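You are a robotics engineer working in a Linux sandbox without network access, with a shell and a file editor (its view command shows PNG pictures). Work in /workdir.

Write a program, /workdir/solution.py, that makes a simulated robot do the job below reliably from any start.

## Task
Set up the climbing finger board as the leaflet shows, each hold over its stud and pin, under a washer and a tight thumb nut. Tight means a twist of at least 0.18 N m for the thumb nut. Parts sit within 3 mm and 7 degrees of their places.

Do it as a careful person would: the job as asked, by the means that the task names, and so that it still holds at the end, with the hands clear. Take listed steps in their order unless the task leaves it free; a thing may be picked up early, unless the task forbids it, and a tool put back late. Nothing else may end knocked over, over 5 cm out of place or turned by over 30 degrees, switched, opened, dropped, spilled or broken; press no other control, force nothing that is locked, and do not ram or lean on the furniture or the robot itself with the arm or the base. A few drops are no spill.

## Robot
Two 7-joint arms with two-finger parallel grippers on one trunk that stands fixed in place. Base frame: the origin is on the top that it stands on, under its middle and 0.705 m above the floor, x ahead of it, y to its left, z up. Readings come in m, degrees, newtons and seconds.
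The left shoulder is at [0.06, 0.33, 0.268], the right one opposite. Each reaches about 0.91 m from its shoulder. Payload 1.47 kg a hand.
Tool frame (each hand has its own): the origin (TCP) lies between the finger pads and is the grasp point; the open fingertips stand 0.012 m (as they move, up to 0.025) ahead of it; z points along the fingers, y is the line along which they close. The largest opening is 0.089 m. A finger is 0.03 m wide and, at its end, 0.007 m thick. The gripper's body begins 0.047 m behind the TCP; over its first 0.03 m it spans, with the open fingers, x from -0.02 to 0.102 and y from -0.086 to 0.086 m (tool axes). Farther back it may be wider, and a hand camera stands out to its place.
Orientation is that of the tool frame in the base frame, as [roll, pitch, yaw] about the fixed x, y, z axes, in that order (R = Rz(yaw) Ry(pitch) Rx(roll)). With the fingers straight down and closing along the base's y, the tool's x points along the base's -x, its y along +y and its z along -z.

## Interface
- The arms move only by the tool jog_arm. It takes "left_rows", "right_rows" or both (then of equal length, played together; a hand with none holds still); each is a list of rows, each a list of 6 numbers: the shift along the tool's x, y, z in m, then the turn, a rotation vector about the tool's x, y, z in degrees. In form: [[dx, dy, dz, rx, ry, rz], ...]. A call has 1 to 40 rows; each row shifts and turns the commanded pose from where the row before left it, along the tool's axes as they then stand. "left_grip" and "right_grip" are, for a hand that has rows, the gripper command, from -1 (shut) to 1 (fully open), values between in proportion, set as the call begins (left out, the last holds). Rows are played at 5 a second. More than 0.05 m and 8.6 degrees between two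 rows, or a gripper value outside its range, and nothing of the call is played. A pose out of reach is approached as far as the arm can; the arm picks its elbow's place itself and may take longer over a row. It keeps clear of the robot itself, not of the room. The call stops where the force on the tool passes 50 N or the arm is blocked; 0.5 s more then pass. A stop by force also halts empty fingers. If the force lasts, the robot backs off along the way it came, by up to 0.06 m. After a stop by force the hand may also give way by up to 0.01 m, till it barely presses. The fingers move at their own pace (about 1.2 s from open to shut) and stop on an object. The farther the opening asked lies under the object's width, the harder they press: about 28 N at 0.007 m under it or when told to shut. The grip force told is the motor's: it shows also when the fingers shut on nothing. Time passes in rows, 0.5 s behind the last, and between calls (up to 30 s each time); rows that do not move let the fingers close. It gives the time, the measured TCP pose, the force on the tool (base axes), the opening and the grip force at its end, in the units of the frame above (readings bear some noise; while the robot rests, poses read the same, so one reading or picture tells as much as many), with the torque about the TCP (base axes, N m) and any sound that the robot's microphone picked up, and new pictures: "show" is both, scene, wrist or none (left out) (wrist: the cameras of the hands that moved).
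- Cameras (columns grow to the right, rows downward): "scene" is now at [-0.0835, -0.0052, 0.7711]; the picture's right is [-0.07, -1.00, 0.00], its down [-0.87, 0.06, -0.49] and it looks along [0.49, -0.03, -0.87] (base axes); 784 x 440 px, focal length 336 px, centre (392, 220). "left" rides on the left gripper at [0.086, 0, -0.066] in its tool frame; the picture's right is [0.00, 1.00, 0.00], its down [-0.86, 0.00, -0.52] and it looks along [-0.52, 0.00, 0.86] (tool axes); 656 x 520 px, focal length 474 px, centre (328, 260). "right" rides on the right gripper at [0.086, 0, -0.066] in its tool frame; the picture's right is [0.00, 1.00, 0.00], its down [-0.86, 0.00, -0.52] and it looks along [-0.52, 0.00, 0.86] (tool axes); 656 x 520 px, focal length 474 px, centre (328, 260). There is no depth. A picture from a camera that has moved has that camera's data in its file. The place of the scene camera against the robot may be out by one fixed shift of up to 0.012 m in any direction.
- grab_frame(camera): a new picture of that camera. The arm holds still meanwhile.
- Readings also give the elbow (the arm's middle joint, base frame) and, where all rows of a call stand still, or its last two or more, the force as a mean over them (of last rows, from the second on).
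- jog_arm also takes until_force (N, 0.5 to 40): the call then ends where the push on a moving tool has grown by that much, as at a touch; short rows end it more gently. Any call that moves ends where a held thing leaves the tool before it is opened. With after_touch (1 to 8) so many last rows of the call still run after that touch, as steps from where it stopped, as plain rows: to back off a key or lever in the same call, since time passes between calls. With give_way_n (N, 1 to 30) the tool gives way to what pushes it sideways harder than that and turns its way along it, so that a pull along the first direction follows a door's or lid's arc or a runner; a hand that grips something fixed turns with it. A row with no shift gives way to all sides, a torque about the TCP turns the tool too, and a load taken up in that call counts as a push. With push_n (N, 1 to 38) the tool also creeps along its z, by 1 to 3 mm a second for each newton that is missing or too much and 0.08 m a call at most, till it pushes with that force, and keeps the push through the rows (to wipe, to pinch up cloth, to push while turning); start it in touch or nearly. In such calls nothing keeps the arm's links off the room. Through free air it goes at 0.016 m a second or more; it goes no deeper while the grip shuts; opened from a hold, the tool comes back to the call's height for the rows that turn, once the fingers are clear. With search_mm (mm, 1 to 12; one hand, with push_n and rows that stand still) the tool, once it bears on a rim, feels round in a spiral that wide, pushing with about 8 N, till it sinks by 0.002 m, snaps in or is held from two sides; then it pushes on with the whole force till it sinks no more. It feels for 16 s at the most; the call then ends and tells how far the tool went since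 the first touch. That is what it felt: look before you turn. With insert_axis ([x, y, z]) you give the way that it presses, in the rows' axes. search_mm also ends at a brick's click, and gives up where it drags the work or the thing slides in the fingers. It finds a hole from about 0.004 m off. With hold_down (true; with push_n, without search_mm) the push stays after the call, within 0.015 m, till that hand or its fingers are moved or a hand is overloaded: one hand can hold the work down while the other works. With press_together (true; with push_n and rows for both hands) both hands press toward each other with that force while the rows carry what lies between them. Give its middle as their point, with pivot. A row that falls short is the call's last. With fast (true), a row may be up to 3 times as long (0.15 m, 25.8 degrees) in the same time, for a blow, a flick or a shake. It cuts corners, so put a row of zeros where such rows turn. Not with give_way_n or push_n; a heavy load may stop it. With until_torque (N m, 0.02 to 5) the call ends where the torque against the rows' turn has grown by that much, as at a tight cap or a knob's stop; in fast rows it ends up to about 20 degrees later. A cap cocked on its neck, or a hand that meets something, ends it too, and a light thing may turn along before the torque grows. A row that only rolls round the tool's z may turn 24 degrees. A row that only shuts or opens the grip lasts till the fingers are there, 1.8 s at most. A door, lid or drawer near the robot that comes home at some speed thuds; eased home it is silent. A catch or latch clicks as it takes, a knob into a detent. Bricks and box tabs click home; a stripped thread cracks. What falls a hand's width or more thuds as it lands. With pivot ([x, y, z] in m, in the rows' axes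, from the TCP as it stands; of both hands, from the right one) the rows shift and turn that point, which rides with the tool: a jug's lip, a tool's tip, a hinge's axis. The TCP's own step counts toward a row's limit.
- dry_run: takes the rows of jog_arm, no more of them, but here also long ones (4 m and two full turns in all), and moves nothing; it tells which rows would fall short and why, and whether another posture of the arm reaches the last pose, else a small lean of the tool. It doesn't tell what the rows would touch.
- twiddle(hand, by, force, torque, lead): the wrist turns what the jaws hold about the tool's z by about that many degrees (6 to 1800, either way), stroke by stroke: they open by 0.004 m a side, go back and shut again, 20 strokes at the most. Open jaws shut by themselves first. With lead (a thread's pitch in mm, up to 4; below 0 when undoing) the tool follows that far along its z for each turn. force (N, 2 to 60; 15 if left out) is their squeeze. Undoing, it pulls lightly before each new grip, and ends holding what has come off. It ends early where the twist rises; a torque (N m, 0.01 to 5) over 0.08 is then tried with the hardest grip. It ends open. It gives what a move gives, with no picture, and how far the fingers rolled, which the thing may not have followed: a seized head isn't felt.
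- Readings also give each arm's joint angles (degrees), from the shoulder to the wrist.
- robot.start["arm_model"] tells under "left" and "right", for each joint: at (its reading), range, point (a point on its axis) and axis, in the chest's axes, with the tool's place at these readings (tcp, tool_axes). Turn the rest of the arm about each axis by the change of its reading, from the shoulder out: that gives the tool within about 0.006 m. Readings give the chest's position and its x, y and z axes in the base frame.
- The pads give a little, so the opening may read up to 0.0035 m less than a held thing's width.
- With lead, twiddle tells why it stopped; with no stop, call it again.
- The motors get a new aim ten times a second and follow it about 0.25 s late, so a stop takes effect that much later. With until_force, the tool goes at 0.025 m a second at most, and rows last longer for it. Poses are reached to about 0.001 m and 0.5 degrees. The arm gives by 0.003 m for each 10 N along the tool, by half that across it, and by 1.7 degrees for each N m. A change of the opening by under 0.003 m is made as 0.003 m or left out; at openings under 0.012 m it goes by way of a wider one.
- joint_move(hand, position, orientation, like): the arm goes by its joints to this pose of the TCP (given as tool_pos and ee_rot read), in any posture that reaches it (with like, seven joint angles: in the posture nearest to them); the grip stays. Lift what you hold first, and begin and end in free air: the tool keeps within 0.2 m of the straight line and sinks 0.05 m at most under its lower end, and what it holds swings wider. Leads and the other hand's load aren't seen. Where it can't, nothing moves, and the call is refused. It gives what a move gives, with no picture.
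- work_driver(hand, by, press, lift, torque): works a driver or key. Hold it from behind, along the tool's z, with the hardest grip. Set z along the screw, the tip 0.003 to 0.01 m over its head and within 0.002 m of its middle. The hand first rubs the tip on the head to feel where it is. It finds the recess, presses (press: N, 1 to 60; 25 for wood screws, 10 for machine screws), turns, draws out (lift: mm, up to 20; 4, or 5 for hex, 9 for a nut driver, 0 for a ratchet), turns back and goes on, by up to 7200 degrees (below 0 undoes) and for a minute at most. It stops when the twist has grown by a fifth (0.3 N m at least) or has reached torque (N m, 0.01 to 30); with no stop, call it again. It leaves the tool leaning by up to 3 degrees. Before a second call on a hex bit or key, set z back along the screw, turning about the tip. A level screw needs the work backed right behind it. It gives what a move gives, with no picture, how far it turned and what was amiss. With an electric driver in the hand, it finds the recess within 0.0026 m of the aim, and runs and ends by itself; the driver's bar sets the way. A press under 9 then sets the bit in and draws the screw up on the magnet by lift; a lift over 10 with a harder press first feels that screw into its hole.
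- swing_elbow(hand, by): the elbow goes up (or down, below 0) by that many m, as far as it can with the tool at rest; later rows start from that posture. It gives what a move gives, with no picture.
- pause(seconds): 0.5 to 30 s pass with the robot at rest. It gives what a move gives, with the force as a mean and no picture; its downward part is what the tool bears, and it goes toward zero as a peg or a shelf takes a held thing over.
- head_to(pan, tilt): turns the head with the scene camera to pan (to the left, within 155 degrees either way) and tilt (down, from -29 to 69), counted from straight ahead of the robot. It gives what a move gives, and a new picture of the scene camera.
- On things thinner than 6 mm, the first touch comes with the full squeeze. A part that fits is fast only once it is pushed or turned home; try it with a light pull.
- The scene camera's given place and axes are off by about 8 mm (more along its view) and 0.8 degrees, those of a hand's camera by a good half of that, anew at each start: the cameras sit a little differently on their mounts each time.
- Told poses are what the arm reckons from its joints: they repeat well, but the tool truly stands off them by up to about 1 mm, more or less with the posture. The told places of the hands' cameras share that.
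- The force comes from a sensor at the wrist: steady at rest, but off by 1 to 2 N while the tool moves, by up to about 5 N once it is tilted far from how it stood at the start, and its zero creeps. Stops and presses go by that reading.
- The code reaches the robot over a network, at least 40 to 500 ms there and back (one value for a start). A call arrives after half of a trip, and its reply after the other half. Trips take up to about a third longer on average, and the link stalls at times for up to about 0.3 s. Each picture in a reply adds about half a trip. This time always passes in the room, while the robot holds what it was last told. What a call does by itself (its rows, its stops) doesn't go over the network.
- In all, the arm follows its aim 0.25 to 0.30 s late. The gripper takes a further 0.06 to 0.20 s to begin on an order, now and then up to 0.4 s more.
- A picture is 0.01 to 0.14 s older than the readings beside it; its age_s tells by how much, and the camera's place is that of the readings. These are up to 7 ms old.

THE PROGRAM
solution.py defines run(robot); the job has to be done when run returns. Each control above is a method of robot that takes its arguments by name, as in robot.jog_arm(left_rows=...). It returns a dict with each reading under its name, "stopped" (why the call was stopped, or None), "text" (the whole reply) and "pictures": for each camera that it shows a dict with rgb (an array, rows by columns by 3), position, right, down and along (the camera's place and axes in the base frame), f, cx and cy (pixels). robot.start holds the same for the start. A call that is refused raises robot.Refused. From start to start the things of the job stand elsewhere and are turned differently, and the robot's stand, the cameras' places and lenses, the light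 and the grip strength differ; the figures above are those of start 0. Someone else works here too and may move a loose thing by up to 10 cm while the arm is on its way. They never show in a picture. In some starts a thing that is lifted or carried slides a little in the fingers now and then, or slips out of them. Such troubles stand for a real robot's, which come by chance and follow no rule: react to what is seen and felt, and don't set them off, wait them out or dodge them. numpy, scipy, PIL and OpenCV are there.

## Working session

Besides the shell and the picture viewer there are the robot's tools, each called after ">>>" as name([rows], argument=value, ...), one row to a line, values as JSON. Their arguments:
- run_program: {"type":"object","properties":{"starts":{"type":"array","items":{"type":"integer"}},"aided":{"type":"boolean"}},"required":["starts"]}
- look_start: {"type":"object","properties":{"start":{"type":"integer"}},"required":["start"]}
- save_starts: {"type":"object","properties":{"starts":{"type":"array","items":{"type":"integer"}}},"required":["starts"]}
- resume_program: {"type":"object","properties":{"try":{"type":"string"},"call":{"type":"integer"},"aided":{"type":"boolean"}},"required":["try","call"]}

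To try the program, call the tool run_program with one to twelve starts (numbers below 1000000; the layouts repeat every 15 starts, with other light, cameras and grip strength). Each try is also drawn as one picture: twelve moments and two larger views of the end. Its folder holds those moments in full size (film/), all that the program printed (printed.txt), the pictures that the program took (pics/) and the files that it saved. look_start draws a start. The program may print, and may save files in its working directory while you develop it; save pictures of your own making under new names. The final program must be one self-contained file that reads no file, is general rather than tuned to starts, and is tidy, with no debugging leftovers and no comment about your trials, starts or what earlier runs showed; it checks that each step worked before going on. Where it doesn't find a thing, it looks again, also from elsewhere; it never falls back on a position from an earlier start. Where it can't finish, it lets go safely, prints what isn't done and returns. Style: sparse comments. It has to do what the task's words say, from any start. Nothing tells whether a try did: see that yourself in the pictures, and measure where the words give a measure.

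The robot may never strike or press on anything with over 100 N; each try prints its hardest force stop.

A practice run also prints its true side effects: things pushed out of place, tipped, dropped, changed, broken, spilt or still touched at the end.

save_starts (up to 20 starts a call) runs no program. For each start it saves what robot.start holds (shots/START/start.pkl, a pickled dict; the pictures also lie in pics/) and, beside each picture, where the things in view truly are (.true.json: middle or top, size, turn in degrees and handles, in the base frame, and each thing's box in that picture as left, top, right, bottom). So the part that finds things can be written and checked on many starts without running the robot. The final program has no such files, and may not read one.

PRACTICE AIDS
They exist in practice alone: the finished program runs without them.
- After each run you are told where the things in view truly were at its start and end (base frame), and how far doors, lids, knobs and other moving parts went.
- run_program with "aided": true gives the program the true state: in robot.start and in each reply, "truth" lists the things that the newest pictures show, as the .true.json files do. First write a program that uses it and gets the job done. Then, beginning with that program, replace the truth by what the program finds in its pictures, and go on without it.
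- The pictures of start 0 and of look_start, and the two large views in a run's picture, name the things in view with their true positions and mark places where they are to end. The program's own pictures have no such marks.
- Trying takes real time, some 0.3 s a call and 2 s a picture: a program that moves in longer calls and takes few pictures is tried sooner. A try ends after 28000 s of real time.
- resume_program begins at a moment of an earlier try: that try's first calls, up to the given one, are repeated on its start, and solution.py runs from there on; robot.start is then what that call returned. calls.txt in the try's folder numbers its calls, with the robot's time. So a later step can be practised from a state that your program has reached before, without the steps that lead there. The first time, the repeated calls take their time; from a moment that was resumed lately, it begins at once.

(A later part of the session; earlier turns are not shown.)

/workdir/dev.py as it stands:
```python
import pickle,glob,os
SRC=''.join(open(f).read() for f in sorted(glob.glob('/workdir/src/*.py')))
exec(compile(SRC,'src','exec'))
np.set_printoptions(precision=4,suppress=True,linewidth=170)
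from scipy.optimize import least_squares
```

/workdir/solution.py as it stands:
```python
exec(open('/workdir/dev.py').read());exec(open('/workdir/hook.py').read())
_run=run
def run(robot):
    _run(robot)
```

>>> run_program(starts=[66,72,73,74,78,81,83,84,85,86,87,88])

```text
start 66: the program ran to its end; ended at 2776 s after 917 calls; force stops 0; side effects: none; picture: runs/029_start66/film.png
truly, at the start (base frame, m): red climbing hold middle [0.212, -0.029, 0.02], turned 150.0 degrees; thick washer middle [0.683, 0.148, 0.018], turned 45.0 degrees; blue climbing hold middle [0.333, -0.246, 0.02], turned 114.0 degrees; thick washer middle [0.724, 0.19, 0.018], turned 45.0 degrees; yellow climbing hold middle [0.166, -0.187, 0.02], turned 45.0 degrees; thick washer middle [0.765, 0.231, 0.018], turned 45.0 degrees; green climbing hold middle [0.413, -0.191, 0.019], turned -149.0 degrees; thick washer middle [0.806, 0.272, 0.018], turned 45.0 degrees; dark finger rung middle [0.122, -0.132, 0.019], turned 62.0 degrees; pale finger rung middle [0.092, -0.071, 0.016], turned 45.0 degrees; climbing peg middle [0.585, 0.327, 0.044], turned -147.0 degrees; climbing peg middle [0.783, 0.308, 0.044], turned 168.0 degrees; climbing peg middle [0.641, 0.446, 0.044], turned 75.0 degrees; thumb nut middle [0.611, 0.266, 0.017], turned 11.0 degrees; thumb nut middle [0.559, 0.238, 0.017], turned -33.0 degrees; thumb nut middle [0.791, 0.183, 0.013], turned -125.0 degrees
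truly, at the end (base frame, m): red climbing hold middle [0.294, 0.057, 0.037], turned 44.0 degrees; blue climbing hold middle [0.451, 0.207, 0.037], turned 134.0 degrees; yellow climbing hold middle [0.381, -0.02, 0.037], turned -46.0 degrees; green climbing hold middle [0.533, 0.132, 0.037], turned -136.0 degrees; dark finger rung middle [0.359, 0.149, 0.036], turned -135.0 degrees; pale finger rung middle [0.396, 0.112, 0.033], turned 45.0 degrees; climbing peg middle [0.438, 0.059, 0.052], turned -168.0 degrees; climbing peg middle [0.783, 0.308, 0.044], turned 168.0 degrees; climbing peg middle [0.238, -0.078, 0.044], turned 36.0 degrees; thumb nut middle [0.456, 0.211, 0.06], turned -1.0 degrees; thumb nut middle [0.299, 0.051, 0.06], turned -33.0 degrees; thumb nut middle [0.529, 0.136, 0.06], turned -88.0 degrees; thumb nut middle [0.375, -0.026, 0.06], turned 179.0 degrees; coffee dripper middle [0.616, 0.767, 0.159], turned -55.0 degrees; finger board leaflet middle [0.239, 0.27, 0.133], turned 45.0 degrees; coffee pad middle [0.654, 0.654, 0.018], turned 135.0 degrees
Stopped: the peg could not be put in place. Not done: peg, peg, peg.

start 72: the program ran to its end; ended at 1704 s after 684 calls; force stops 0; side effects: none; picture: runs/029_start72/film.png
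truly, at the start (base frame, m): red climbing hold middle [0.253, -0.106, 0.02], turned 53.0 degrees; thick washer middle [0.683, 0.148, 0.018], turned 45.0 degrees; blue climbing hold middle [0.427, -0.171, 0.017], turned -122.0 degrees; thick washer middle [0.724, 0.19, 0.018], turned 45.0 degrees; yellow climbing hold middle [0.166, -0.187, 0.02], turned 45.0 degrees; thick washer middle [0.765, 0.231, 0.018], turned 45.0 degrees; green climbing hold middle [0.336, -0.237, 0.02], turned -74.0 degrees; thick washer middle [0.806, 0.272, 0.018], turned 45.0 degrees; dark finger rung middle [0.085, -0.13, 0.019], turned 98.0 degrees; pale finger rung middle [0.223, -0.327, 0.016], turned 126.0 degrees; climbing peg middle [0.605, 0.483, 0.044], turned -110.0 degrees; climbing peg middle [0.636, 0.358, 0.044], turned -107.0 degrees; climbing peg middle [0.759, 0.308, 0.044], turned -107.0 degrees; thumb nut middle [0.61, 0.247, 0.017], turned 115.0 degrees; thumb nut middle [0.677, 0.284, 0.017], turned -152.0 degrees; thumb nut middle [0.741, 0.128, 0.01], turned -1.0 degrees
truly, at the end (base frame, m): red climbing hold middle [0.294, 0.054, 0.037], turned 45.0 degrees; thick washer middle [0.301, 0.047, 0.05], turned 49.0 degrees; blue climbing hold middle [0.449, 0.205, 0.037], turned 135.0 degrees; thick washer middle [0.454, 0.211, 0.05], turned 50.0 degrees; yellow climbing hold middle [0.383, -0.023, 0.037], turned -44.0 degrees; thick washer middle [0.377, -0.028, 0.05], turned 46.0 degrees; green climbing hold middle [0.533, 0.133, 0.037], turned -135.0 degrees; thick washer middle [0.529, 0.137, 0.05], turned 49.0 degrees; dark finger rung middle [0.359, 0.147, 0.036], turned 46.0 degrees; pale finger rung middle [0.396, 0.11, 0.033], turned -135.0 degrees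; climbing peg middle [0.438, 0.069, 0.041], turned -106.0 degrees; climbing peg middle [0.444, 0.008, 0.041], turned -112.0 degrees; climbing peg middle [0.5, 0.065, 0.041], turned -114.0 degrees; thumb nut middle [0.454, 0.211, 0.06], turned 118.0 degrees; thumb nut middle [0.377, -0.028, 0.06], turned -154.0 degrees; thumb nut middle [0.529, 0.137, 0.06], turned -1.0 degrees

start 73: the program ran to its end; ended at 1735 s after 708 calls; force stops 0; side effects: none; picture: runs/029_start73/film.png
truly, at the start (base frame, m): red climbing hold middle [0.253, -0.106, 0.02], turned 53.0 degrees; thick washer middle [0.683, 0.148, 0.018], turned 45.0 degrees; blue climbing hold middle [0.3, -0.251, 0.02], turned -27.0 degrees; thick washer middle [0.724, 0.19, 0.018], turned 45.0 degrees; yellow climbing hold middle [0.166, -0.187, 0.02], turned 45.0 degrees; thick washer middle [0.765, 0.231, 0.018], turned 45.0 degrees; green climbing hold middle [0.405, -0.187, 0.02], turned 6.0 degrees; thick washer middle [0.806, 0.272, 0.018], turned 45.0 degrees; dark finger rung middle [0.175, -0.069, 0.019], turned 45.0 degrees; pale finger rung middle [0.092, -0.071, 0.016], turned 45.0 degrees; climbing peg middle [0.728, 0.11, 0.035], turned -104.0 degrees; climbing peg middle [0.615, 0.219, 0.044], turned 123.0 degrees; climbing peg middle [0.805, 0.38, 0.012], turned -44.0 degrees; thumb nut middle [0.505, 0.402, 0.01], turned -80.0 degrees; thumb nut middle [0.573, 0.257, 0.017], turned -89.0 degrees; thumb nut middle [0.703, 0.253, 0.017], turned 130.0 degrees
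truly, at the end (base frame, m): red climbing hold middle [0.294, 0.057, 0.037], turned 45.0 degrees; blue climbing hold middle [0.451, 0.207, 0.037], turned 135.0 degrees; thick washer middle [0.456, 0.212, 0.05], turned 49.0 degrees; yellow climbing hold middle [0.381, -0.021, 0.037], turned -46.0 degrees; green climbing hold middle [0.534, 0.134, 0.037], turned -135.0 degrees; thick washer middle [0.53, 0.137, 0.05], turned 45.0 degrees; dark finger rung middle [0.36, 0.149, 0.036], turned 45.0 degrees; pale finger rung middle [0.396, 0.112, 0.033], turned 45.0 degrees; climbing peg middle [0.443, 0.009, 0.041], turned -95.0 degrees; climbing peg middle [0.439, 0.069, 0.041], turned 122.0 degrees; climbing peg middle [0.5, 0.065, 0.041], turned -86.0 degrees; thumb nut middle [0.376, -0.026, 0.06], turned -65.0 degrees; thumb nut middle [0.53, 0.137, 0.06], turned -94.0 degrees; thumb nut middle [0.456, 0.212, 0.06], turned 117.0 degrees; thumb nut middle [0.3, 0.05, 0.06], turned 178.0 degrees; finger board leaflet middle [0.239, 0.27, 0.133], turned 45.0 degrees
truly, parts that move: coffee mill drawer slides from 0 (shut) to 75 (open) mm: 0 at the start, 0 to 0 on the way, 0 at the end

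start 74: the program ran to its end; ended at 1692 s after 626 calls; force stops 0; side effects: none; picture: runs/029_start74/film.png
truly, at the start (base frame, m): thick washer middle [0.683, 0.148, 0.018], turned 45.0 degrees; blue climbing hold middle [0.274, -0.301, 0.02], turned 24.0 degrees; thick washer middle [0.724, 0.19, 0.018], turned 45.0 degrees; thick washer middle [0.765, 0.231, 0.018], turned 45.0 degrees; green climbing hold middle [0.356, -0.201, 0.02], turned -131.0 degrees; thick washer middle [0.806, 0.272, 0.018], turned 45.0 degrees; pale finger rung middle [0.092, -0.071, 0.016], turned 45.0 degrees; climbing peg middle [0.79, 0.16, 0.035], turned 56.0 degrees; climbing peg middle [0.795, 0.322, 0.044], turned 114.0 degrees; climbing peg middle [0.532, 0.252, 0.044], turned -47.0 degrees; thumb nut middle [0.728, 0.375, 0.017], turned -148.0 degrees; thumb nut middle [0.492, 0.314, 0.017], turned -26.0 degrees; thumb nut middle [0.538, 0.344, 0.017], turned 59.0 degrees; thumb nut middle [0.649, 0.494, 0.01], turned -103.0 degrees; finger board leaflet middle [0.239, 0.27, 0.133], turned 45.0 degrees; finger board middle [0.416, 0.093, 0.033], turned 45.0 degrees
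truly, at the end (base frame, m): red climbing hold middle [0.293, 0.059, 0.037], turned 44.0 degrees; blue climbing hold middle [0.45, 0.208, 0.037], turned 135.0 degrees; thick washer middle [0.456, 0.213, 0.05], turned 48.0 degrees; yellow climbing hold middle [0.38, -0.019, 0.037], turned -46.0 degrees; thick washer middle [0.374, -0.025, 0.05], turned 49.0 degrees; green climbing hold middle [0.532, 0.134, 0.037], turned -135.0 degrees; thick washer middle [0.529, 0.138, 0.05], turned 40.0 degrees; dark finger rung middle [0.359, 0.15, 0.036], turned -135.0 degrees; pale finger rung middle [0.396, 0.113, 0.033], turned -135.0 degrees; climbing peg middle [0.498, 0.066, 0.041], turned 60.0 degrees; climbing peg middle [0.441, 0.01, 0.041], turned 104.0 degrees; climbing peg middle [0.437, 0.07, 0.041], turned -44.0 degrees; thumb nut middle [0.529, 0.138, 0.06], turned -156.0 degrees; thumb nut middle [0.299, 0.052, 0.06], turned -34.0 degrees; thumb nut middle [0.455, 0.213, 0.06], turned 59.0 degrees; thumb nut middle [0.375, -0.025, 0.06], turned -124.0 degrees
truly, parts that move: coffee mill crank turns from 0 (shut) to 360 (open) degrees: 0 at the start, 0 to 0 on the way, 0 at the end; coffee mill drawer slides from 0 (shut) to 75 (open) mm: 0 at the start, 0 to 0 on the way, 0 at the end

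start 78: the program ran to its end; ended at 1586 s after 664 calls; force stops 0; side effects: none; picture: runs/029_start78/film.png
truly, at the start (base frame, m): thick washer middle [0.683, 0.148, 0.018], turned 45.0 degrees; thick washer middle [0.724, 0.19, 0.018], turned 45.0 degrees; yellow climbing hold middle [0.166, -0.187, 0.02], turned 45.0 degrees; thick washer middle [0.765, 0.231, 0.018], turned 45.0 degrees; thick washer middle [0.806, 0.272, 0.018], turned 45.0 degrees; dark finger rung middle [0.175, -0.069, 0.019], turned 45.0 degrees; pale finger rung middle [0.092, -0.071, 0.016], turned 45.0 degrees; climbing peg middle [0.509, 0.297, 0.044], turned 129.0 degrees; climbing peg middle [0.786, 0.321, 0.044], turned 144.0 degrees; climbing peg middle [0.657, 0.346, 0.044], turned -132.0 degrees; thumb nut middle [0.658, 0.108, 0.01], turned -78.0 degrees; thumb nut middle [0.63, 0.187, 0.017], turned 108.0 degrees; thumb nut middle [0.583, 0.247, 0.017], turned 169.0 degrees; thumb nut middle [0.563, 0.348, 0.017], turned 41.0 degrees; finger board leaflet middle [0.239, 0.27, 0.133], turned 45.0 degrees; finger board middle [0.416, 0.093, 0.033], turned 45.0 degrees
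truly, at the end (base frame, m): red climbing hold middle [0.293, 0.055, 0.037], turned 45.0 degrees; blue climbing hold middle [0.45, 0.207, 0.037], turned 135.0 degrees; thick washer middle [0.454, 0.211, 0.05], turned 47.0 degrees; yellow climbing hold middle [0.383, -0.022, 0.037], turned -45.0 degrees; thick washer middle [0.376, -0.028, 0.05], turned 41.0 degrees; green climbing hold middle [0.533, 0.133, 0.037], turned -135.0 degrees; thick washer middle [0.529, 0.137, 0.05], turned 41.0 degrees; dark finger rung middle [0.359, 0.148, 0.036], turned 45.0 degrees; pale finger rung middle [0.396, 0.111, 0.033], turned 45.0 degrees; climbing peg middle [0.438, 0.069, 0.041], turned 121.0 degrees; climbing peg middle [0.5, 0.065, 0.041], turned 143.0 degrees; climbing peg middle [0.443, 0.008, 0.041], turned -137.0 degrees; thumb nut middle [0.529, 0.137, 0.06], turned -94.0 degrees; thumb nut middle [0.377, -0.027, 0.06], turned 83.0 degrees; thumb nut middle [0.455, 0.211, 0.06], turned 151.0 degrees; thumb nut middle [0.3, 0.049, 0.06], turned 24.0 degrees
truly, parts that move: coffee mill crank turns from 0 (shut) to 360 (open) degrees: 0 at the start, 0 to 0 on the way, 0 at the end; coffee mill drawer slides from 0 (shut) to 75 (open) mm: 0 at the start, 0 to 0 on the way, 0 at the end

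start 81: the program ran to its end; ended at 1587 s after 662 calls; force stops 0; side effects: none; picture: runs/029_start81/film.png
truly, at the start (base frame, m): red climbing hold middle [0.212, -0.029, 0.02], turned 150.0 degrees; thick washer middle [0.683, 0.148, 0.018], turned 45.0 degrees; blue climbing hold middle [0.333, -0.246, 0.02], turned 114.0 degrees; thick washer middle [0.724, 0.19, 0.018], turned 45.0 degrees; yellow climbing hold middle [0.166, -0.187, 0.02], turned 45.0 degrees; thick washer middle [0.765, 0.231, 0.018], turned 45.0 degrees; green climbing hold middle [0.413, -0.191, 0.019], turned -149.0 degrees; thick washer middle [0.806, 0.272, 0.018], turned 45.0 degrees; dark finger rung middle [0.122, -0.132, 0.019], turned 62.0 degrees; pale finger rung middle [0.092, -0.071, 0.016], turned 45.0 degrees; climbing peg middle [0.585, 0.327, 0.044], turned -147.0 degrees; climbing peg middle [0.783, 0.308, 0.044], turned 168.0 degrees; climbing peg middle [0.641, 0.446, 0.044], turned 75.0 degrees; thumb nut middle [0.611, 0.266, 0.017], turned 11.0 degrees; thumb nut middle [0.559, 0.238, 0.017], turned -33.0 degrees; thumb nut middle [0.791, 0.183, 0.013], turned -125.0 degrees
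truly, at the end (base frame, m): red climbing hold middle [0.293, 0.057, 0.037], turned 45.0 degrees; blue climbing hold middle [0.45, 0.207, 0.037], turned 135.0 degrees; thick washer middle [0.455, 0.211, 0.05], turned 45.0 degrees; yellow climbing hold middle [0.381, -0.02, 0.037], turned -45.0 degrees; thick washer middle [0.374, -0.026, 0.05], turned 58.0 degrees; green climbing hold middle [0.532, 0.133, 0.037], turned -135.0 degrees; thick washer middle [0.528, 0.137, 0.05], turned 42.0 degrees; dark finger rung middle [0.359, 0.15, 0.036], turned 45.0 degrees; pale finger rung middle [0.395, 0.112, 0.033], turned -135.0 degrees; climbing peg middle [0.437, 0.07, 0.041], turned -143.0 degrees; climbing peg middle [0.498, 0.065, 0.041], turned 158.0 degrees; climbing peg middle [0.441, 0.009, 0.041], turned 69.0 degrees; thumb nut middle [0.455, 0.212, 0.06], turned 3.0 degrees; thumb nut middle [0.299, 0.051, 0.06], turned -42.0 degrees; thumb nut middle [0.529, 0.137, 0.06], turned -91.0 degrees; thumb nut middle [0.375, -0.026, 0.06], turned 175.0 degrees
truly, parts that move: coffee mill crank turns from 0 (shut) to 360 (open) degrees: 0 at the start, 0 to 0 on the way, 0 at the end

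start 83: the program ran to its end; ended at 1588 s after 638 calls; force stops 0; side effects: none; picture: runs/029_start83/film.png
truly, at the start (base frame, m): red climbing hold middle [0.253, -0.106, 0.02], turned 53.0 degrees; thick washer middle [0.683, 0.148, 0.018], turned 45.0 degrees; blue climbing hold middle [0.228, -0.236, 0.02], turned -56.0 degrees; thick washer middle [0.724, 0.19, 0.018], turned 45.0 degrees; yellow climbing hold middle [0.166, -0.187, 0.02], turned 45.0 degrees; thick washer middle [0.765, 0.231, 0.018], turned 45.0 degrees; green climbing hold middle [0.377, -0.212, 0.02], turned -150.0 degrees; thick washer middle [0.806, 0.272, 0.018], turned 45.0 degrees; dark finger rung middle [0.175, -0.069, 0.019], turned 45.0 degrees; pale finger rung middle [0.081, -0.136, 0.016], turned 171.0 degrees; climbing peg middle [0.753, 0.432, 0.012], turned -44.0 degrees; climbing peg middle [0.652, 0.335, 0.044], turned 17.0 degrees; climbing peg middle [0.599, 0.155, 0.034], turned -60.0 degrees; thumb nut middle [0.615, 0.492, 0.017], turned -116.0 degrees; thumb nut middle [0.71, 0.097, 0.01], turned -33.0 degrees; thumb nut middle [0.625, 0.291, 0.017], turned -75.0 degrees
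truly, at the end (base frame, m): red climbing hold middle [0.292, 0.058, 0.037], turned 45.0 degrees; thick washer middle [0.299, 0.051, 0.05], turned 47.0 degrees; blue climbing hold middle [0.45, 0.208, 0.037], turned 134.0 degrees; thick washer middle [0.454, 0.212, 0.05], turned 49.0 degrees; yellow climbing hold middle [0.381, -0.02, 0.037], turned -46.0 degrees; thick washer middle [0.374, -0.025, 0.05], turned 45.0 degrees; green climbing hold middle [0.532, 0.134, 0.037], turned -135.0 degrees; thick washer middle [0.529, 0.137, 0.05], turned 45.0 degrees; dark finger rung middle [0.359, 0.15, 0.036], turned 45.0 degrees; pale finger rung middle [0.395, 0.113, 0.033], turned 44.0 degrees; climbing peg middle [0.498, 0.066, 0.041], turned -63.0 degrees; climbing peg middle [0.437, 0.071, 0.041], turned 21.0 degrees; climbing peg middle [0.441, 0.009, 0.041], turned 118.0 degrees; thumb nut middle [0.455, 0.212, 0.06], turned -126.0 degrees; thumb nut middle [0.528, 0.137, 0.06], turned -26.0 degrees; thumb nut middle [0.374, -0.025, 0.06], turned -85.0 degrees
truly, parts that move: coffee mill crank turns from 0 (shut) to 360 (open) degrees: 0 at the start, 0 to 0 on the way, 0 at the end; coffee mill drawer slides from 0 (shut) to 75 (open) mm: 0 at the start, 0 to 0 on the way, 0 at the end

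start 84: the program ran to its end; ended at 1763 s after 646 calls; force stops 0; side effects: none; picture: runs/029_start84/film.png
truly, at the start (base frame, m): red climbing hold middle [0.231, -0.107, 0.02], turned -141.0 degrees; thick washer middle [0.683, 0.148, 0.018], turned 45.0 degrees; blue climbing hold middle [0.272, -0.298, 0.02], turned 118.0 degrees; thick washer middle [0.724, 0.19, 0.018], turned 45.0 degrees; yellow climbing hold middle [0.166, -0.187, 0.02], turned 45.0 degrees; thick washer middle [0.765, 0.231, 0.018], turned 45.0 degrees; green climbing hold middle [0.307, -0.194, 0.02], turned 62.0 degrees; thick washer middle [0.806, 0.272, 0.018], turned 45.0 degrees; dark finger rung middle [0.131, -0.136, 0.019], turned -136.0 degrees; pale finger rung middle [0.092, -0.071, 0.016], turned 45.0 degrees; climbing peg middle [0.568, 0.388, 0.044], turned -76.0 degrees; climbing peg middle [0.463, 0.284, 0.035], turned 0.0 degrees; climbing peg middle [0.632, 0.3, 0.044], turned -107.0 degrees; thumb nut middle [0.771, 0.367, 0.013], turned 119.0 degrees; thumb nut middle [0.516, 0.346, 0.017], turned 166.0 degrees; thumb nut middle [0.619, 0.436, 0.017], turned 57.0 degrees
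truly, at the end (base frame, m): red climbing hold middle [0.293, 0.056, 0.037], turned 44.0 degrees; thick washer middle [0.3, 0.049, 0.05], turned 48.0 degrees; blue climbing hold middle [0.451, 0.206, 0.037], turned 135.0 degrees; thick washer middle [0.456, 0.211, 0.05], turned 45.0 degrees; yellow climbing hold middle [0.381, -0.022, 0.037], turned -45.0 degrees; thick washer middle [0.376, -0.027, 0.05], turned 50.0 degrees; green climbing hold middle [0.533, 0.132, 0.037], turned -135.0 degrees; thick washer middle [0.529, 0.136, 0.05], turned 45.0 degrees; dark finger rung middle [0.36, 0.148, 0.036], turned -135.0 degrees; pale finger rung middle [0.396, 0.111, 0.033], turned 45.0 degrees; climbing peg middle [0.438, 0.069, 0.041], turned -73.0 degrees; climbing peg middle [0.443, 0.008, 0.041], turned -3.0 degrees; climbing peg middle [0.5, 0.064, 0.041], turned -112.0 degrees; thumb nut middle [0.529, 0.136, 0.06], turned 88.0 degrees; thumb nut middle [0.3, 0.05, 0.06], turned 148.0 degrees; thumb nut middle [0.455, 0.211, 0.06], turned 59.0 degrees
truly, parts that move: coffee mill drawer slides from 0 (shut) to 75 (open) mm: 0 at the start, 0 to 0 on the way, 0 at the end; coffee mill crank turns from 0 (shut) to 360 (open) degrees: 0 at the start, 0 to 0 on the way, 0 at the end

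start 85: the program ran to its end; ended at 1728 s after 696 calls; force stops 0; side effects: none; picture: runs/029_start85/film.png
truly, at the start (base frame, m): red climbing hold middle [0.231, -0.04, 0.02], turned -55.0 degrees; blue climbing hold middle [0.035, -0.171, 0.017], turned 149.0 degrees; yellow climbing hold middle [0.166, -0.187, 0.02], turned 45.0 degrees; green climbing hold middle [0.373, -0.2, 0.02], turned -152.0 degrees; dark finger rung middle [0.27, -0.249, 0.019], turned -30.0 degrees; pale finger rung middle [0.182, -0.278, 0.016], turned -128.0 degrees; climbing peg middle [0.634, 0.387, 0.044], turned -85.0 degrees; climbing peg middle [0.573, 0.389, 0.044], turned 41.0 degrees; climbing peg middle [0.766, 0.355, 0.044], turned 144.0 degrees; thumb nut middle [0.637, 0.471, 0.017], turned 25.0 degrees; thumb nut middle [0.612, 0.257, 0.017], turned 153.0 degrees; thumb nut middle [0.502, 0.304, 0.017], turned 69.0 degrees; thumb nut middle [0.701, 0.287, 0.017], turned 12.0 degrees; coffee dripper middle [0.616, 0.767, 0.159], turned -55.0 degrees; coffee carafe middle [0.618, 0.764, 0.058], turned -55.0 degrees; coffee pad middle [0.654, 0.654, 0.018], turned 135.0 degrees
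truly, at the end (base frame, m): red climbing hold middle [0.294, 0.055, 0.037], turned 45.0 degrees; blue climbing hold middle [0.45, 0.206, 0.037], turned 135.0 degrees; thick washer middle [0.454, 0.21, 0.05], turned 46.0 degrees; yellow climbing hold middle [0.382, -0.023, 0.037], turned -45.0 degrees; thick washer middle [0.377, -0.028, 0.05], turned 49.0 degrees; green climbing hold middle [0.533, 0.133, 0.037], turned -135.0 degrees; thick washer middle [0.529, 0.137, 0.05], turned 45.0 degrees; dark finger rung middle [0.359, 0.147, 0.036], turned 45.0 degrees; pale finger rung middle [0.396, 0.111, 0.033], turned 45.0 degrees; climbing peg middle [0.443, 0.008, 0.041], turned -92.0 degrees; climbing peg middle [0.439, 0.069, 0.041], turned 28.0 degrees; climbing peg middle [0.499, 0.064, 0.041], turned 153.0 degrees; thumb nut middle [0.377, -0.028, 0.06], turned 26.0 degrees; thumb nut middle [0.455, 0.21, 0.06], turned 147.0 degrees; thumb nut middle [0.3, 0.048, 0.06], turned 57.0 degrees; thumb nut middle [0.529, 0.136, 0.06], turned -3.0 degrees

start 86: the program ran to its end; ended at 1764 s after 691 calls; force stops 0; side effects: none; picture: runs/029_start86/film.png
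truly, at the start (base frame, m): red climbing hold middle [0.235, -0.106, 0.02], turned 103.0 degrees; thick washer middle [0.683, 0.148, 0.018], turned 45.0 degrees; blue climbing hold middle [0.268, -0.311, 0.02], turned 97.0 degrees; thick washer middle [0.724, 0.19, 0.018], turned 45.0 degrees; yellow climbing hold middle [0.166, -0.187, 0.02], turned 45.0 degrees; thick washer middle [0.765, 0.231, 0.018], turned 45.0 degrees; green climbing hold middle [0.357, -0.228, 0.02], turned 5.0 degrees; thick washer middle [0.806, 0.272, 0.018], turned 45.0 degrees; dark finger rung middle [0.126, -0.045, 0.019], turned 146.0 degrees; pale finger rung middle [0.074, -0.143, 0.016], turned -109.0 degrees; climbing peg middle [0.578, 0.455, 0.044], turned -28.0 degrees; climbing peg middle [0.632, 0.365, 0.044], turned -104.0 degrees; climbing peg middle [0.505, 0.281, 0.044], turned 4.0 degrees; thumb nut middle [0.682, 0.302, 0.017], turned 93.0 degrees; thumb nut middle [0.631, 0.156, 0.017], turned 128.0 degrees; thumb nut middle [0.711, 0.364, 0.017], turned -18.0 degrees
truly, at the end (base frame, m): red climbing hold middle [0.292, 0.055, 0.037], turned 45.0 degrees; blue climbing hold middle [0.449, 0.206, 0.037], turned 135.0 degrees; thick washer middle [0.453, 0.21, 0.05], turned 40.0 degrees; yellow climbing hold middle [0.381, -0.022, 0.037], turned -45.0 degrees; thick washer middle [0.375, -0.028, 0.05], turned 52.0 degrees; green climbing hold middle [0.531, 0.132, 0.037], turned -135.0 degrees; thick washer middle [0.528, 0.136, 0.05], turned 45.0 degrees; dark finger rung middle [0.358, 0.147, 0.036], turned -135.0 degrees; pale finger rung middle [0.394, 0.111, 0.033], turned -135.0 degrees; climbing peg middle [0.441, 0.007, 0.041], turned -17.0 degrees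; climbing peg middle [0.498, 0.064, 0.041], turned -116.0 degrees; climbing peg middle [0.437, 0.068, 0.041], turned -2.0 degrees; thumb nut middle [0.453, 0.21, 0.06], turned 85.0 degrees; thumb nut middle [0.298, 0.048, 0.06], turned 113.0 degrees; thumb nut middle [0.375, -0.028, 0.06], turned -34.0 degrees; thumb nut middle [0.528, 0.136, 0.06], turned 86.0 degrees
truly, parts that move: coffee mill crank turns from 0 (shut) to 360 (open) degrees: 0 at the start, 0 to 0 on the way, 0 at the end

start 87: the program ran to its end; ended at 1689 s after 721 calls; force stops 0; side effects: none; picture: runs/029_start87/film.png
truly, at the start (base frame, m): red climbing hold middle [0.253, -0.106, 0.02], turned 53.0 degrees; blue climbing hold middle [0.427, -0.171, 0.017], turned -122.0 degrees; yellow climbing hold middle [0.166, -0.187, 0.02], turned 45.0 degrees; thick washer middle [0.765, 0.231, 0.018], turned 45.0 degrees; green climbing hold middle [0.336, -0.237, 0.02], turned -74.0 degrees; dark finger rung middle [0.085, -0.13, 0.019], turned 98.0 degrees; pale finger rung middle [0.223, -0.327, 0.016], turned 126.0 degrees; climbing peg middle [0.605, 0.483, 0.044], turned -110.0 degrees; climbing peg middle [0.636, 0.358, 0.044], turned -107.0 degrees; climbing peg middle [0.759, 0.308, 0.044], turned -107.0 degrees; thumb nut middle [0.61, 0.247, 0.017], turned 115.0 degrees; thumb nut middle [0.677, 0.284, 0.017], turned -152.0 degrees; thumb nut middle [0.741, 0.128, 0.01], turned -1.0 degrees; thumb nut middle [0.518, 0.267, 0.017], turned 42.0 degrees; coffee dripper middle [0.616, 0.767, 0.159], turned -55.0 degrees; coffee carafe middle [0.618, 0.764, 0.058], turned -55.0 degrees
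truly, at the end (base frame, m): red climbing hold middle [0.292, 0.058, 0.037], turned 44.0 degrees; blue climbing hold middle [0.451, 0.206, 0.037], turned 134.0 degrees; thick washer middle [0.455, 0.211, 0.05], turned 41.0 degrees; yellow climbing hold middle [0.379, -0.021, 0.037], turned -46.0 degrees; thick washer middle [0.373, -0.026, 0.05], turned 17.0 degrees; green climbing hold middle [0.532, 0.132, 0.037], turned -136.0 degrees; thick washer middle [0.528, 0.135, 0.05], turned 44.0 degrees; dark finger rung middle [0.359, 0.149, 0.036], turned -136.0 degrees; pale finger rung middle [0.395, 0.112, 0.033], turned 44.0 degrees; climbing peg middle [0.437, 0.069, 0.041], turned -107.0 degrees; climbing peg middle [0.441, 0.009, 0.041], turned -117.0 degrees; climbing peg middle [0.498, 0.064, 0.041], turned -98.0 degrees; thumb nut middle [0.456, 0.211, 0.06], turned 92.0 degrees; thumb nut middle [0.374, -0.026, 0.06], turned -157.0 degrees; thumb nut middle [0.529, 0.136, 0.06], turned -6.0 degrees; thumb nut middle [0.298, 0.051, 0.06], turned 22.0 degrees

start 88: the program ran to its end; ended at 1632 s after 642 calls; force stops 0; side effects: none; picture: runs/029_start88/film.png
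truly, at the start (base frame, m): red climbing hold middle [0.253, -0.106, 0.02], turned 53.0 degrees; blue climbing hold middle [0.3, -0.251, 0.02], turned -27.0 degrees; yellow climbing hold middle [0.166, -0.187, 0.02], turned 45.0 degrees; dark finger rung middle [0.175, -0.069, 0.019], turned 45.0 degrees; pale finger rung middle [0.092, -0.071, 0.016], turned 45.0 degrees; climbing peg middle [0.728, 0.11, 0.035], turned -104.0 degrees; climbing peg middle [0.615, 0.219, 0.044], turned 123.0 degrees; climbing peg middle [0.805, 0.38, 0.012], turned -44.0 degrees; thumb nut middle [0.631, 0.489, 0.017], turned 175.0 degrees; coffee dripper middle [0.616, 0.767, 0.159], turned -55.0 degrees; coffee carafe middle [0.618, 0.764, 0.058], turned -55.0 degrees; coffee pad middle [0.654, 0.654, 0.018], turned 135.0 degrees; climbing hold board middle [0.211, -0.147, 0.005], turned 45.0 degrees; coffee pad middle [0.654, 0.654, 0.006], turned 135.0 degrees
truly, at the end (base frame, m): red climbing hold middle [0.292, 0.058, 0.037], turned 44.0 degrees; blue climbing hold middle [0.451, 0.207, 0.037], turned 134.0 degrees; thick washer middle [0.455, 0.212, 0.05], turned 47.0 degrees; yellow climbing hold middle [0.38, -0.02, 0.037], turned -46.0 degrees; thick washer middle [0.375, -0.026, 0.05], turned 52.0 degrees; green climbing hold middle [0.533, 0.133, 0.037], turned -136.0 degrees; thick washer middle [0.529, 0.137, 0.05], turned 41.0 degrees; dark finger rung middle [0.36, 0.15, 0.036], turned 44.0 degrees; pale finger rung middle [0.396, 0.113, 0.033], turned -135.0 degrees; climbing peg middle [0.441, 0.009, 0.041], turned -99.0 degrees; climbing peg middle [0.438, 0.07, 0.041], turned 123.0 degrees; climbing peg middle [0.499, 0.065, 0.041], turned -87.0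 degrees; thumb nut middle [0.299, 0.051, 0.06], turned -97.0 degrees; thumb nut middle [0.456, 0.212, 0.06], turned -89.0 degrees; thumb nut middle [0.529, 0.137, 0.06], turned 114.0 degrees; thumb nut middle [0.375, -0.026, 0.06], turned 174.0 degrees
truly, parts that move: coffee mill drawer slides from 0 (shut) to 75 (open) mm: 0 at the start, 0 to 0 on the way, 0 at the end
```

```bash
cd /workdir; cp final.py solution.py; for d in runs/029_*; do echo $d $(grep -cE "TROUBLE" $d/log.txt) $(grep -cE "SLIP" $d/log.txt); done; grep -hE "TROUBLE|SLIP|RECOVER|leant|Lost|shaken" runs/029_start[78]*/log.txt | cut -c1-160; awk '/STEP 14/{f=1} f' runs/029_start66/log.txt | cut -c1-200 | head -70
```

```text
runs/029_start66 1 0
runs/029_start72 1 1
runs/029_start73 3 0
runs/029_start74 0 0
runs/029_start78 0 0
runs/029_start81 0 0
runs/029_start83 1 0
runs/029_start84 0 0
runs/029_start85 0 0
runs/029_start86 0 0
runs/029_start87 3 2
runs/029_start88 0 0
[99 p30 t171 c47] SLIP jog_arm stopped in row 4 (right hand): the held thing left the tool; the commanded pose is now the measured one 0.0137 p[84.7 -130.2 119.
[99 p30 t171 c47] TROUBLE the dark rung slipped out of the fingers
[388 p84 t587 c85] TROUBLE the left arm fell short: stopped in row 9 (left hand): the force on the tool changed by as much as was asked; the commanded pose now 
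[405 p89 t607 c87] TROUBLE the thumb nut is not where it was
[435 p94 t644 c91] TROUBLE the left arm fell short: stopped in row 9 (left hand): the force on the tool changed by as much as was asked; the commanded pose now 
[426 p92 t777 c83] TROUBLE the thumb nut is not where it was
[97 p30 t157 c44] SLIP joint_move stopped (right hand): the held thing left the tool; the commanded pose is now the measured one 0.014 p[188.6 -46.6 178.9] r[-1
[97 p30 t157 c44] TROUBLE the dark rung slipped out of the fingers
[149 p40 t234 c52] SLIP joint_move stopped (right hand): the held thing left the tool; the commanded pose is now the measured one 0.0137 p[429.5 148.9 266.0] r[
[149 p40 t234 c52] TROUBLE the pale rung slipped out of the fingers
[405 p88 t601 c82] TROUBLE the washer is not where it was
[613 p119 t1634 c105] STEP 14
[614 p119 t1640 c106] PLAN peg True left cost 0.7 p[586.0 327.1 79.3] r[-180.0 -0.0 103.0] -> p[438.1 68.4 76.4] r[-180.0 -0.0 90.0] open 39
[617 p120 t1644 c106] track peg p[585.2 327.6 8.1] r[-0.0 0.0 10.8] sc 0.97 h 0.97 seen 1.00 last 0.98 moved 1.0 turn 2.2
[619 p121 t1646 c106] track peg p[585.3 326.8 7.9] r[-0.0 0.0 11.0] sc 0.97 h 0.97 seen 1.00 last 0.97 moved 0.8 turn 2.0
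[621 p121 t1651 c106] closed 24.8 of 25.0 F [ 0.6  0.1 -0.7] p[-0.4 0.1 -0.8] r[-0.1 0.2 -0.2]
[622 p121 t1654 c106] lifted [-0.1 -0.1 -0.4]
[626 p122 t1660 c106] in hand peg [ 1.05 -0.14  0.37] [-0.02 -0.11 -0.11] sc 0.95 h 0.95 seen 0.57 open 24.8
[626 p122 t1660 c106] in hand peg [ 0.15 -0.11  1.23] [-0.05 -0.74 -0.02] sc 0.97 h 0.97 seen 0.55 open 24.8
[626 p122 t1660 c106] board p[414.9 93.7 0.4] r[-0.1 -0.1 44.2] sc 0.77 seen 0.49
[627 p122 t1662 c106] aimed p[0.7 -0.1 -0.1] r[-0.3 -0.2 0.1]
[629 p122 t1667 c106]    left jog_arm {'until_force': 5} | stopped in row 13 (left hand): the force on the tool changed by as much as was asked; the commanded  | left joints allow a turn about the too
[629 p122 t1667 c106] left 7.9 F [ 0.3  0.2 -0.1] p[438.5 69.3 14.3] r[-0.3 -0.2 0.1]
[629 p122 t1667 c106] feel [-0.5  0.3  1.4] tw 0.000 [438.52  69.26  14.33]
[630 p122 t1668 c106] feel [-1.2  1.2  3.7] tw 0.000 [438.52  69.29  14.33]
[631 p122 t1670 c106] feel [-0.8 -1.5  3.3] tw 0.000 [438.55  69.24  14.33]
[632 p122 t1672 c106] feel [-0.5  0.4  5.9] tw 0.000 [438.57  69.26  14.33]
[633 p122 t1673 c106] feel [-0.5  0.6  5.8] tw 0.000 [438.57  69.26  14.33]
[634 p122 t1675 c106] feel [-0.3  0.4  5.8] tw 0.000 [438.57  69.26  14.23]
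[639 p124 t1680 c107] board p[414.3 93.8 0.0] r[-0.0 -0.1 44.2] sc 0.74 seen 0.54
[639 p124 t1680 c107] seen_at peg p[5.4 5.8 -1.0] r[12.8 -9.9 -6.4] sc 0.72 h 0.72 seen 0.67
[646 p127 t1688 c108] board p[414.3 94.0 -0.1] r[-0.0 -0.1 44.3] sc 0.86 seen 0.83
[646 p127 t1688 c108] look_around [0.44 0.07 0.05] 3 [('peg', array([438.3 ,  69.47,  49.23]))] 17
[652 p130 t1696 c109] board p[414.4 94.0 0.5] r[-0.0 -0.1 44.3] sc 0.88 seen 0.98
[652 p130 t1696 c109] look_around [0.44 0.07 0.05] 3 [('peg', array([438.3 ,  69.47,  49.23]))] 17
[653 p130 t1728 c236] PLAN peg False left cost 1.0 p[641.7 445.4 79.3] r[-180.0 -0.0 148.5] -> p[238.0 -77.1 79.9] r[-180.0 -0.0 103.5] open 39
[655 p131 t1734 c236] track peg p[641.9 446.0 8.3] r[0.0 -0.0 -33.3] sc 0.99 h 0.99 seen 1.00 last 1.00 moved 0.6 turn 1.8
[657 p132 t1736 c236] track peg p[642.0 445.8 8.0] r[0.0 -0.0 -32.8] sc 1.00 h 1.00 seen 1.00 last 1.00 moved 0.4 turn 1.3
[659 p132 t1741 c236] closed 24.8 of 25.0 F [ 0.4 -0.2 -0.7] p[-0.1 0.4 1.1] r[0.1 0.0 0.0]
[660 p132 t1744 c236] lifted [ 0.3  0.  -0.3]
[665 p133 t1753 c237] in hand peg [ 0.03 -0.2   0.24] [-0.16 -0.14 -0.12] sc 1.00 h 1.00 seen 0.55 open 24.8
[667 p133 t1757 c237]    left jog_arm {'until_force': 3} | stopped in row 12 (left hand): the force on the tool changed by as much as was asked; the commanded  | left joints allow a turn about the too
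[680 p136 t1776 c237] look_around [ 0.24 -0.08  0.04] 3 [('peg', array([438.3 ,  69.47,  49.23]))] 17
[681 p136 t1810 c457] PLAN peg False right cost 1.1 p[237.2 -77.1 79.5] r[180.0 -0.0 -135.8] -> p[238.0 -77.1 79.9] r[180.0 0.0 -135.8] open 39
[683 p137 t1843 c457] track peg p[237.6 -76.6 8.2] r[0.0 0.0 -77.3] sc 0.99 h 0.99 seen 1.00 last 0.99 moved 0.8 turn 1.4
[685 p138 t1846 c457] track peg p[237.9 -76.0 7.5] r[0.0 0.0 -73.9] sc 1.00 h 1.00 seen 1.00 last 1.00 moved 0.9 turn 1.9
[687 p138 t1850 c457] closed 24.8 of 25.0 F [-0.5  0.2 -1.3] p[0.2 -0.6 -0.3] r[0.1 0.1 -0.1]
[688 p138 t1854 c457] lifted [-0.1  0.4 -0.5]
[692 p139 t1860 c457] in hand peg [0.09 0.01 0.21] [ 0.69 -0.47 -0.02] sc 0.93 h 0.93 seen 0.56 open 24.8
[694 p139 t1864 c457]    right jog_arm {'until_force': 3} | stopped in row 12 (right hand): the force on the tool changed by as much as was asked; the commanded | right joints allow a turn about the t
[705 p142 t1877 c457] look_around [ 0.24 -0.08  0.04] 3 [('peg', array([438.3 ,  69.47,  49.23]))] 17
[706 p142 t1911 c672] PLAN peg False right cost 1.1 p[237.9 -77.5 79.4] r[-180.0 0.0 -105.9] -> p[238.0 -77.1 79.9] r[180.0 -0.0 -105.9] open 39
[708 p143 t1944 c672] track peg p[237.7 -78.0 8.1] r[-0.0 0.0 -77.5] sc 0.99 h 0.99 seen 1.00 last 0.99 moved 0.7 turn 1.6
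[710 p144 t1947 c672] track peg p[238.1 -77.0 7.6] r[-0.0 0.0 -76.3] sc 0.98 h 0.98 seen 1.00 last 0.99 moved 1.2 turn 0.4
[712 p144 t1952 c672] closed 24.8 of 25.0 F [-1.2 -0.3 -1.4] p[0.8 -0.4 0.8] r[0.0 -0.2 -0.1]
[713 p144 t1955 c672] lifted [-0.1  0.4 -0.6]
[717 p145 t1961 c673] in hand peg [ 0.27 -0.1   0.28] [ 0.14 -0.46 -0.04] sc 0.98 h 0.98 seen 0.56 open 24.8
[729 p148 t1976 c673] look_around [ 0.24 -0.08  0.04] 3 [('peg', array([438.3 ,  69.47,  49.23]))] 17
[730 p148 t2010 c907] PLAN peg False right cost 1.1 p[236.3 -77.5 79.4] r[180.0 0.0 -133.7] -> p[238.0 -77.1 79.9] r[180.0 0.0 -133.7] open 39
[732 p149 t2044 c907] track peg p[237.0 -77.1 8.1] r[0.0 0.0 -71.0] sc 0.99 h 0.99 seen 1.00 last 0.99 moved 0.9 turn 2.7
[734 p150 t2047 c907] track peg p[237.3 -76.6 7.5] r[0.0 0.0 -73.8] sc 0.99 h 0.99 seen 1.00 last 1.00 moved 0.9 turn 0.1
[736 p150 t2052 c907] closed 24.8 of 25.0 F [-0.8 -0.3 -1.3] p[0.9 0.0 0.1] r[0.0 0.1 -0.1]
[737 p150 t2055 c907] lifted [-0.1  0.4 -0.1]
[741 p151 t2061 c907] in hand peg [-0.13 -0.05  0.14] [ 0.13 -0.58 -0.04] sc 0.92 h 0.92 seen 0.56 open 24.8
[743 p151 t2066 c907]    right jog_arm {'until_force': 3} | stopped in row 12 (right hand): the force on the tool changed by as much as was asked; the commanded | right joints allow a turn about the t
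[753 p154 t2077 c907] look_around [ 0.24 -0.08  0.04] 3 [('peg', array([438.3 ,  69.47,  49.23]))] 17
[754 p154 t2111 c1144] PLAN peg False right cost 1.1 p[237.0 -77.8 79.4] r[180.0 0.0 -134.4] -> p[238.0 -77.1 79.9] r[180.0 0.0 -134.4] open 39
[756 p155 t2144 c1144] track peg p[237.3 -78.2 8.2] r[0.0 -0.0 -75.1] sc 0.99 h 0.99 seen 1.00 last 0.99 moved 0.6 turn 0.7
[758 p156 t2147 c1144] track peg p[237.7 -77.7 7.7] r[0.0 0.0 -71.6] sc 0.99 h 0.99 seen 1.00 last 1.00 moved 0.8 turn 2.9
[760 p156 t2152 c1144] closed 24.8 of 25.0 F [-1.2 -0.7 -0.7] p[0.2 0.1 0.1] r[-0.0 0.1 -0.0]
[761 p156 t2155 c1144] lifted [-0.1  0.2 -0.5]
[765 p157 t2161 c1144] in hand peg [ 0.16 -0.07  0.23] [ 0.22 -0.65  0.  ] sc 0.90 h 0.90 seen 0.56 open 24.8
[765 p157 t2161 c1144] in hand peg [ 0.03 -0.06  0.34] [ 0.2  -0.74 -0.02] sc 0.92 h 0.92 seen 0.56 open 24.8
[767 p157 t2166 c1144]    right jog_arm {'until_force': 3} | stopped in row 12 (right hand): the force on the tool changed by as much as was asked; the commanded | right joints allow a turn about the 
[777 p160 t2177 c1144] look_around [ 0.24 -0.08  0.04] 3 [('peg', array([438.3 ,  69.47,  49.23]))] 17
[778 p160 t2211 c1394] PLAN peg False right cost 1.1 p[237.5 -77.9 79.4] r[180.0 0.0 -132.9] -> p[238.0 -77.1 79.9] r[-180.0 0.0 -132.9] open 39
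[780 p161 t2245 c1394] track peg p[237.7 -77.4 8.2] r[0.0 0.0 -71.6] sc 0.99 h 0.99 seen 1.00 last 0.99 moved 0.6 turn 1.3
[782 p162 t2247 c1394] track peg p[238.0 -77.2 7.8] r[0.0 0.0 -69.7] sc 0.99 h 0.99 seen 1.00 last 1.00 moved 0.6 turn 3.2
[784 p162 t2252 c1394] closed 24.8 of 25.0 F [-1.3 -0.8 -0.7] p[0.2 0.3 0.1] r[-0.1 0.1 -0.1]
[785 p162 t2255 c1394] lifted [ 0.   0.4 -0.3]
[789 p163 t2261 c1394] in hand peg [-0.06 -0.13  0.13] [-0.13 -0.52  0.01] sc 0.91 h 0.91 seen 0.56 open 24.8
```

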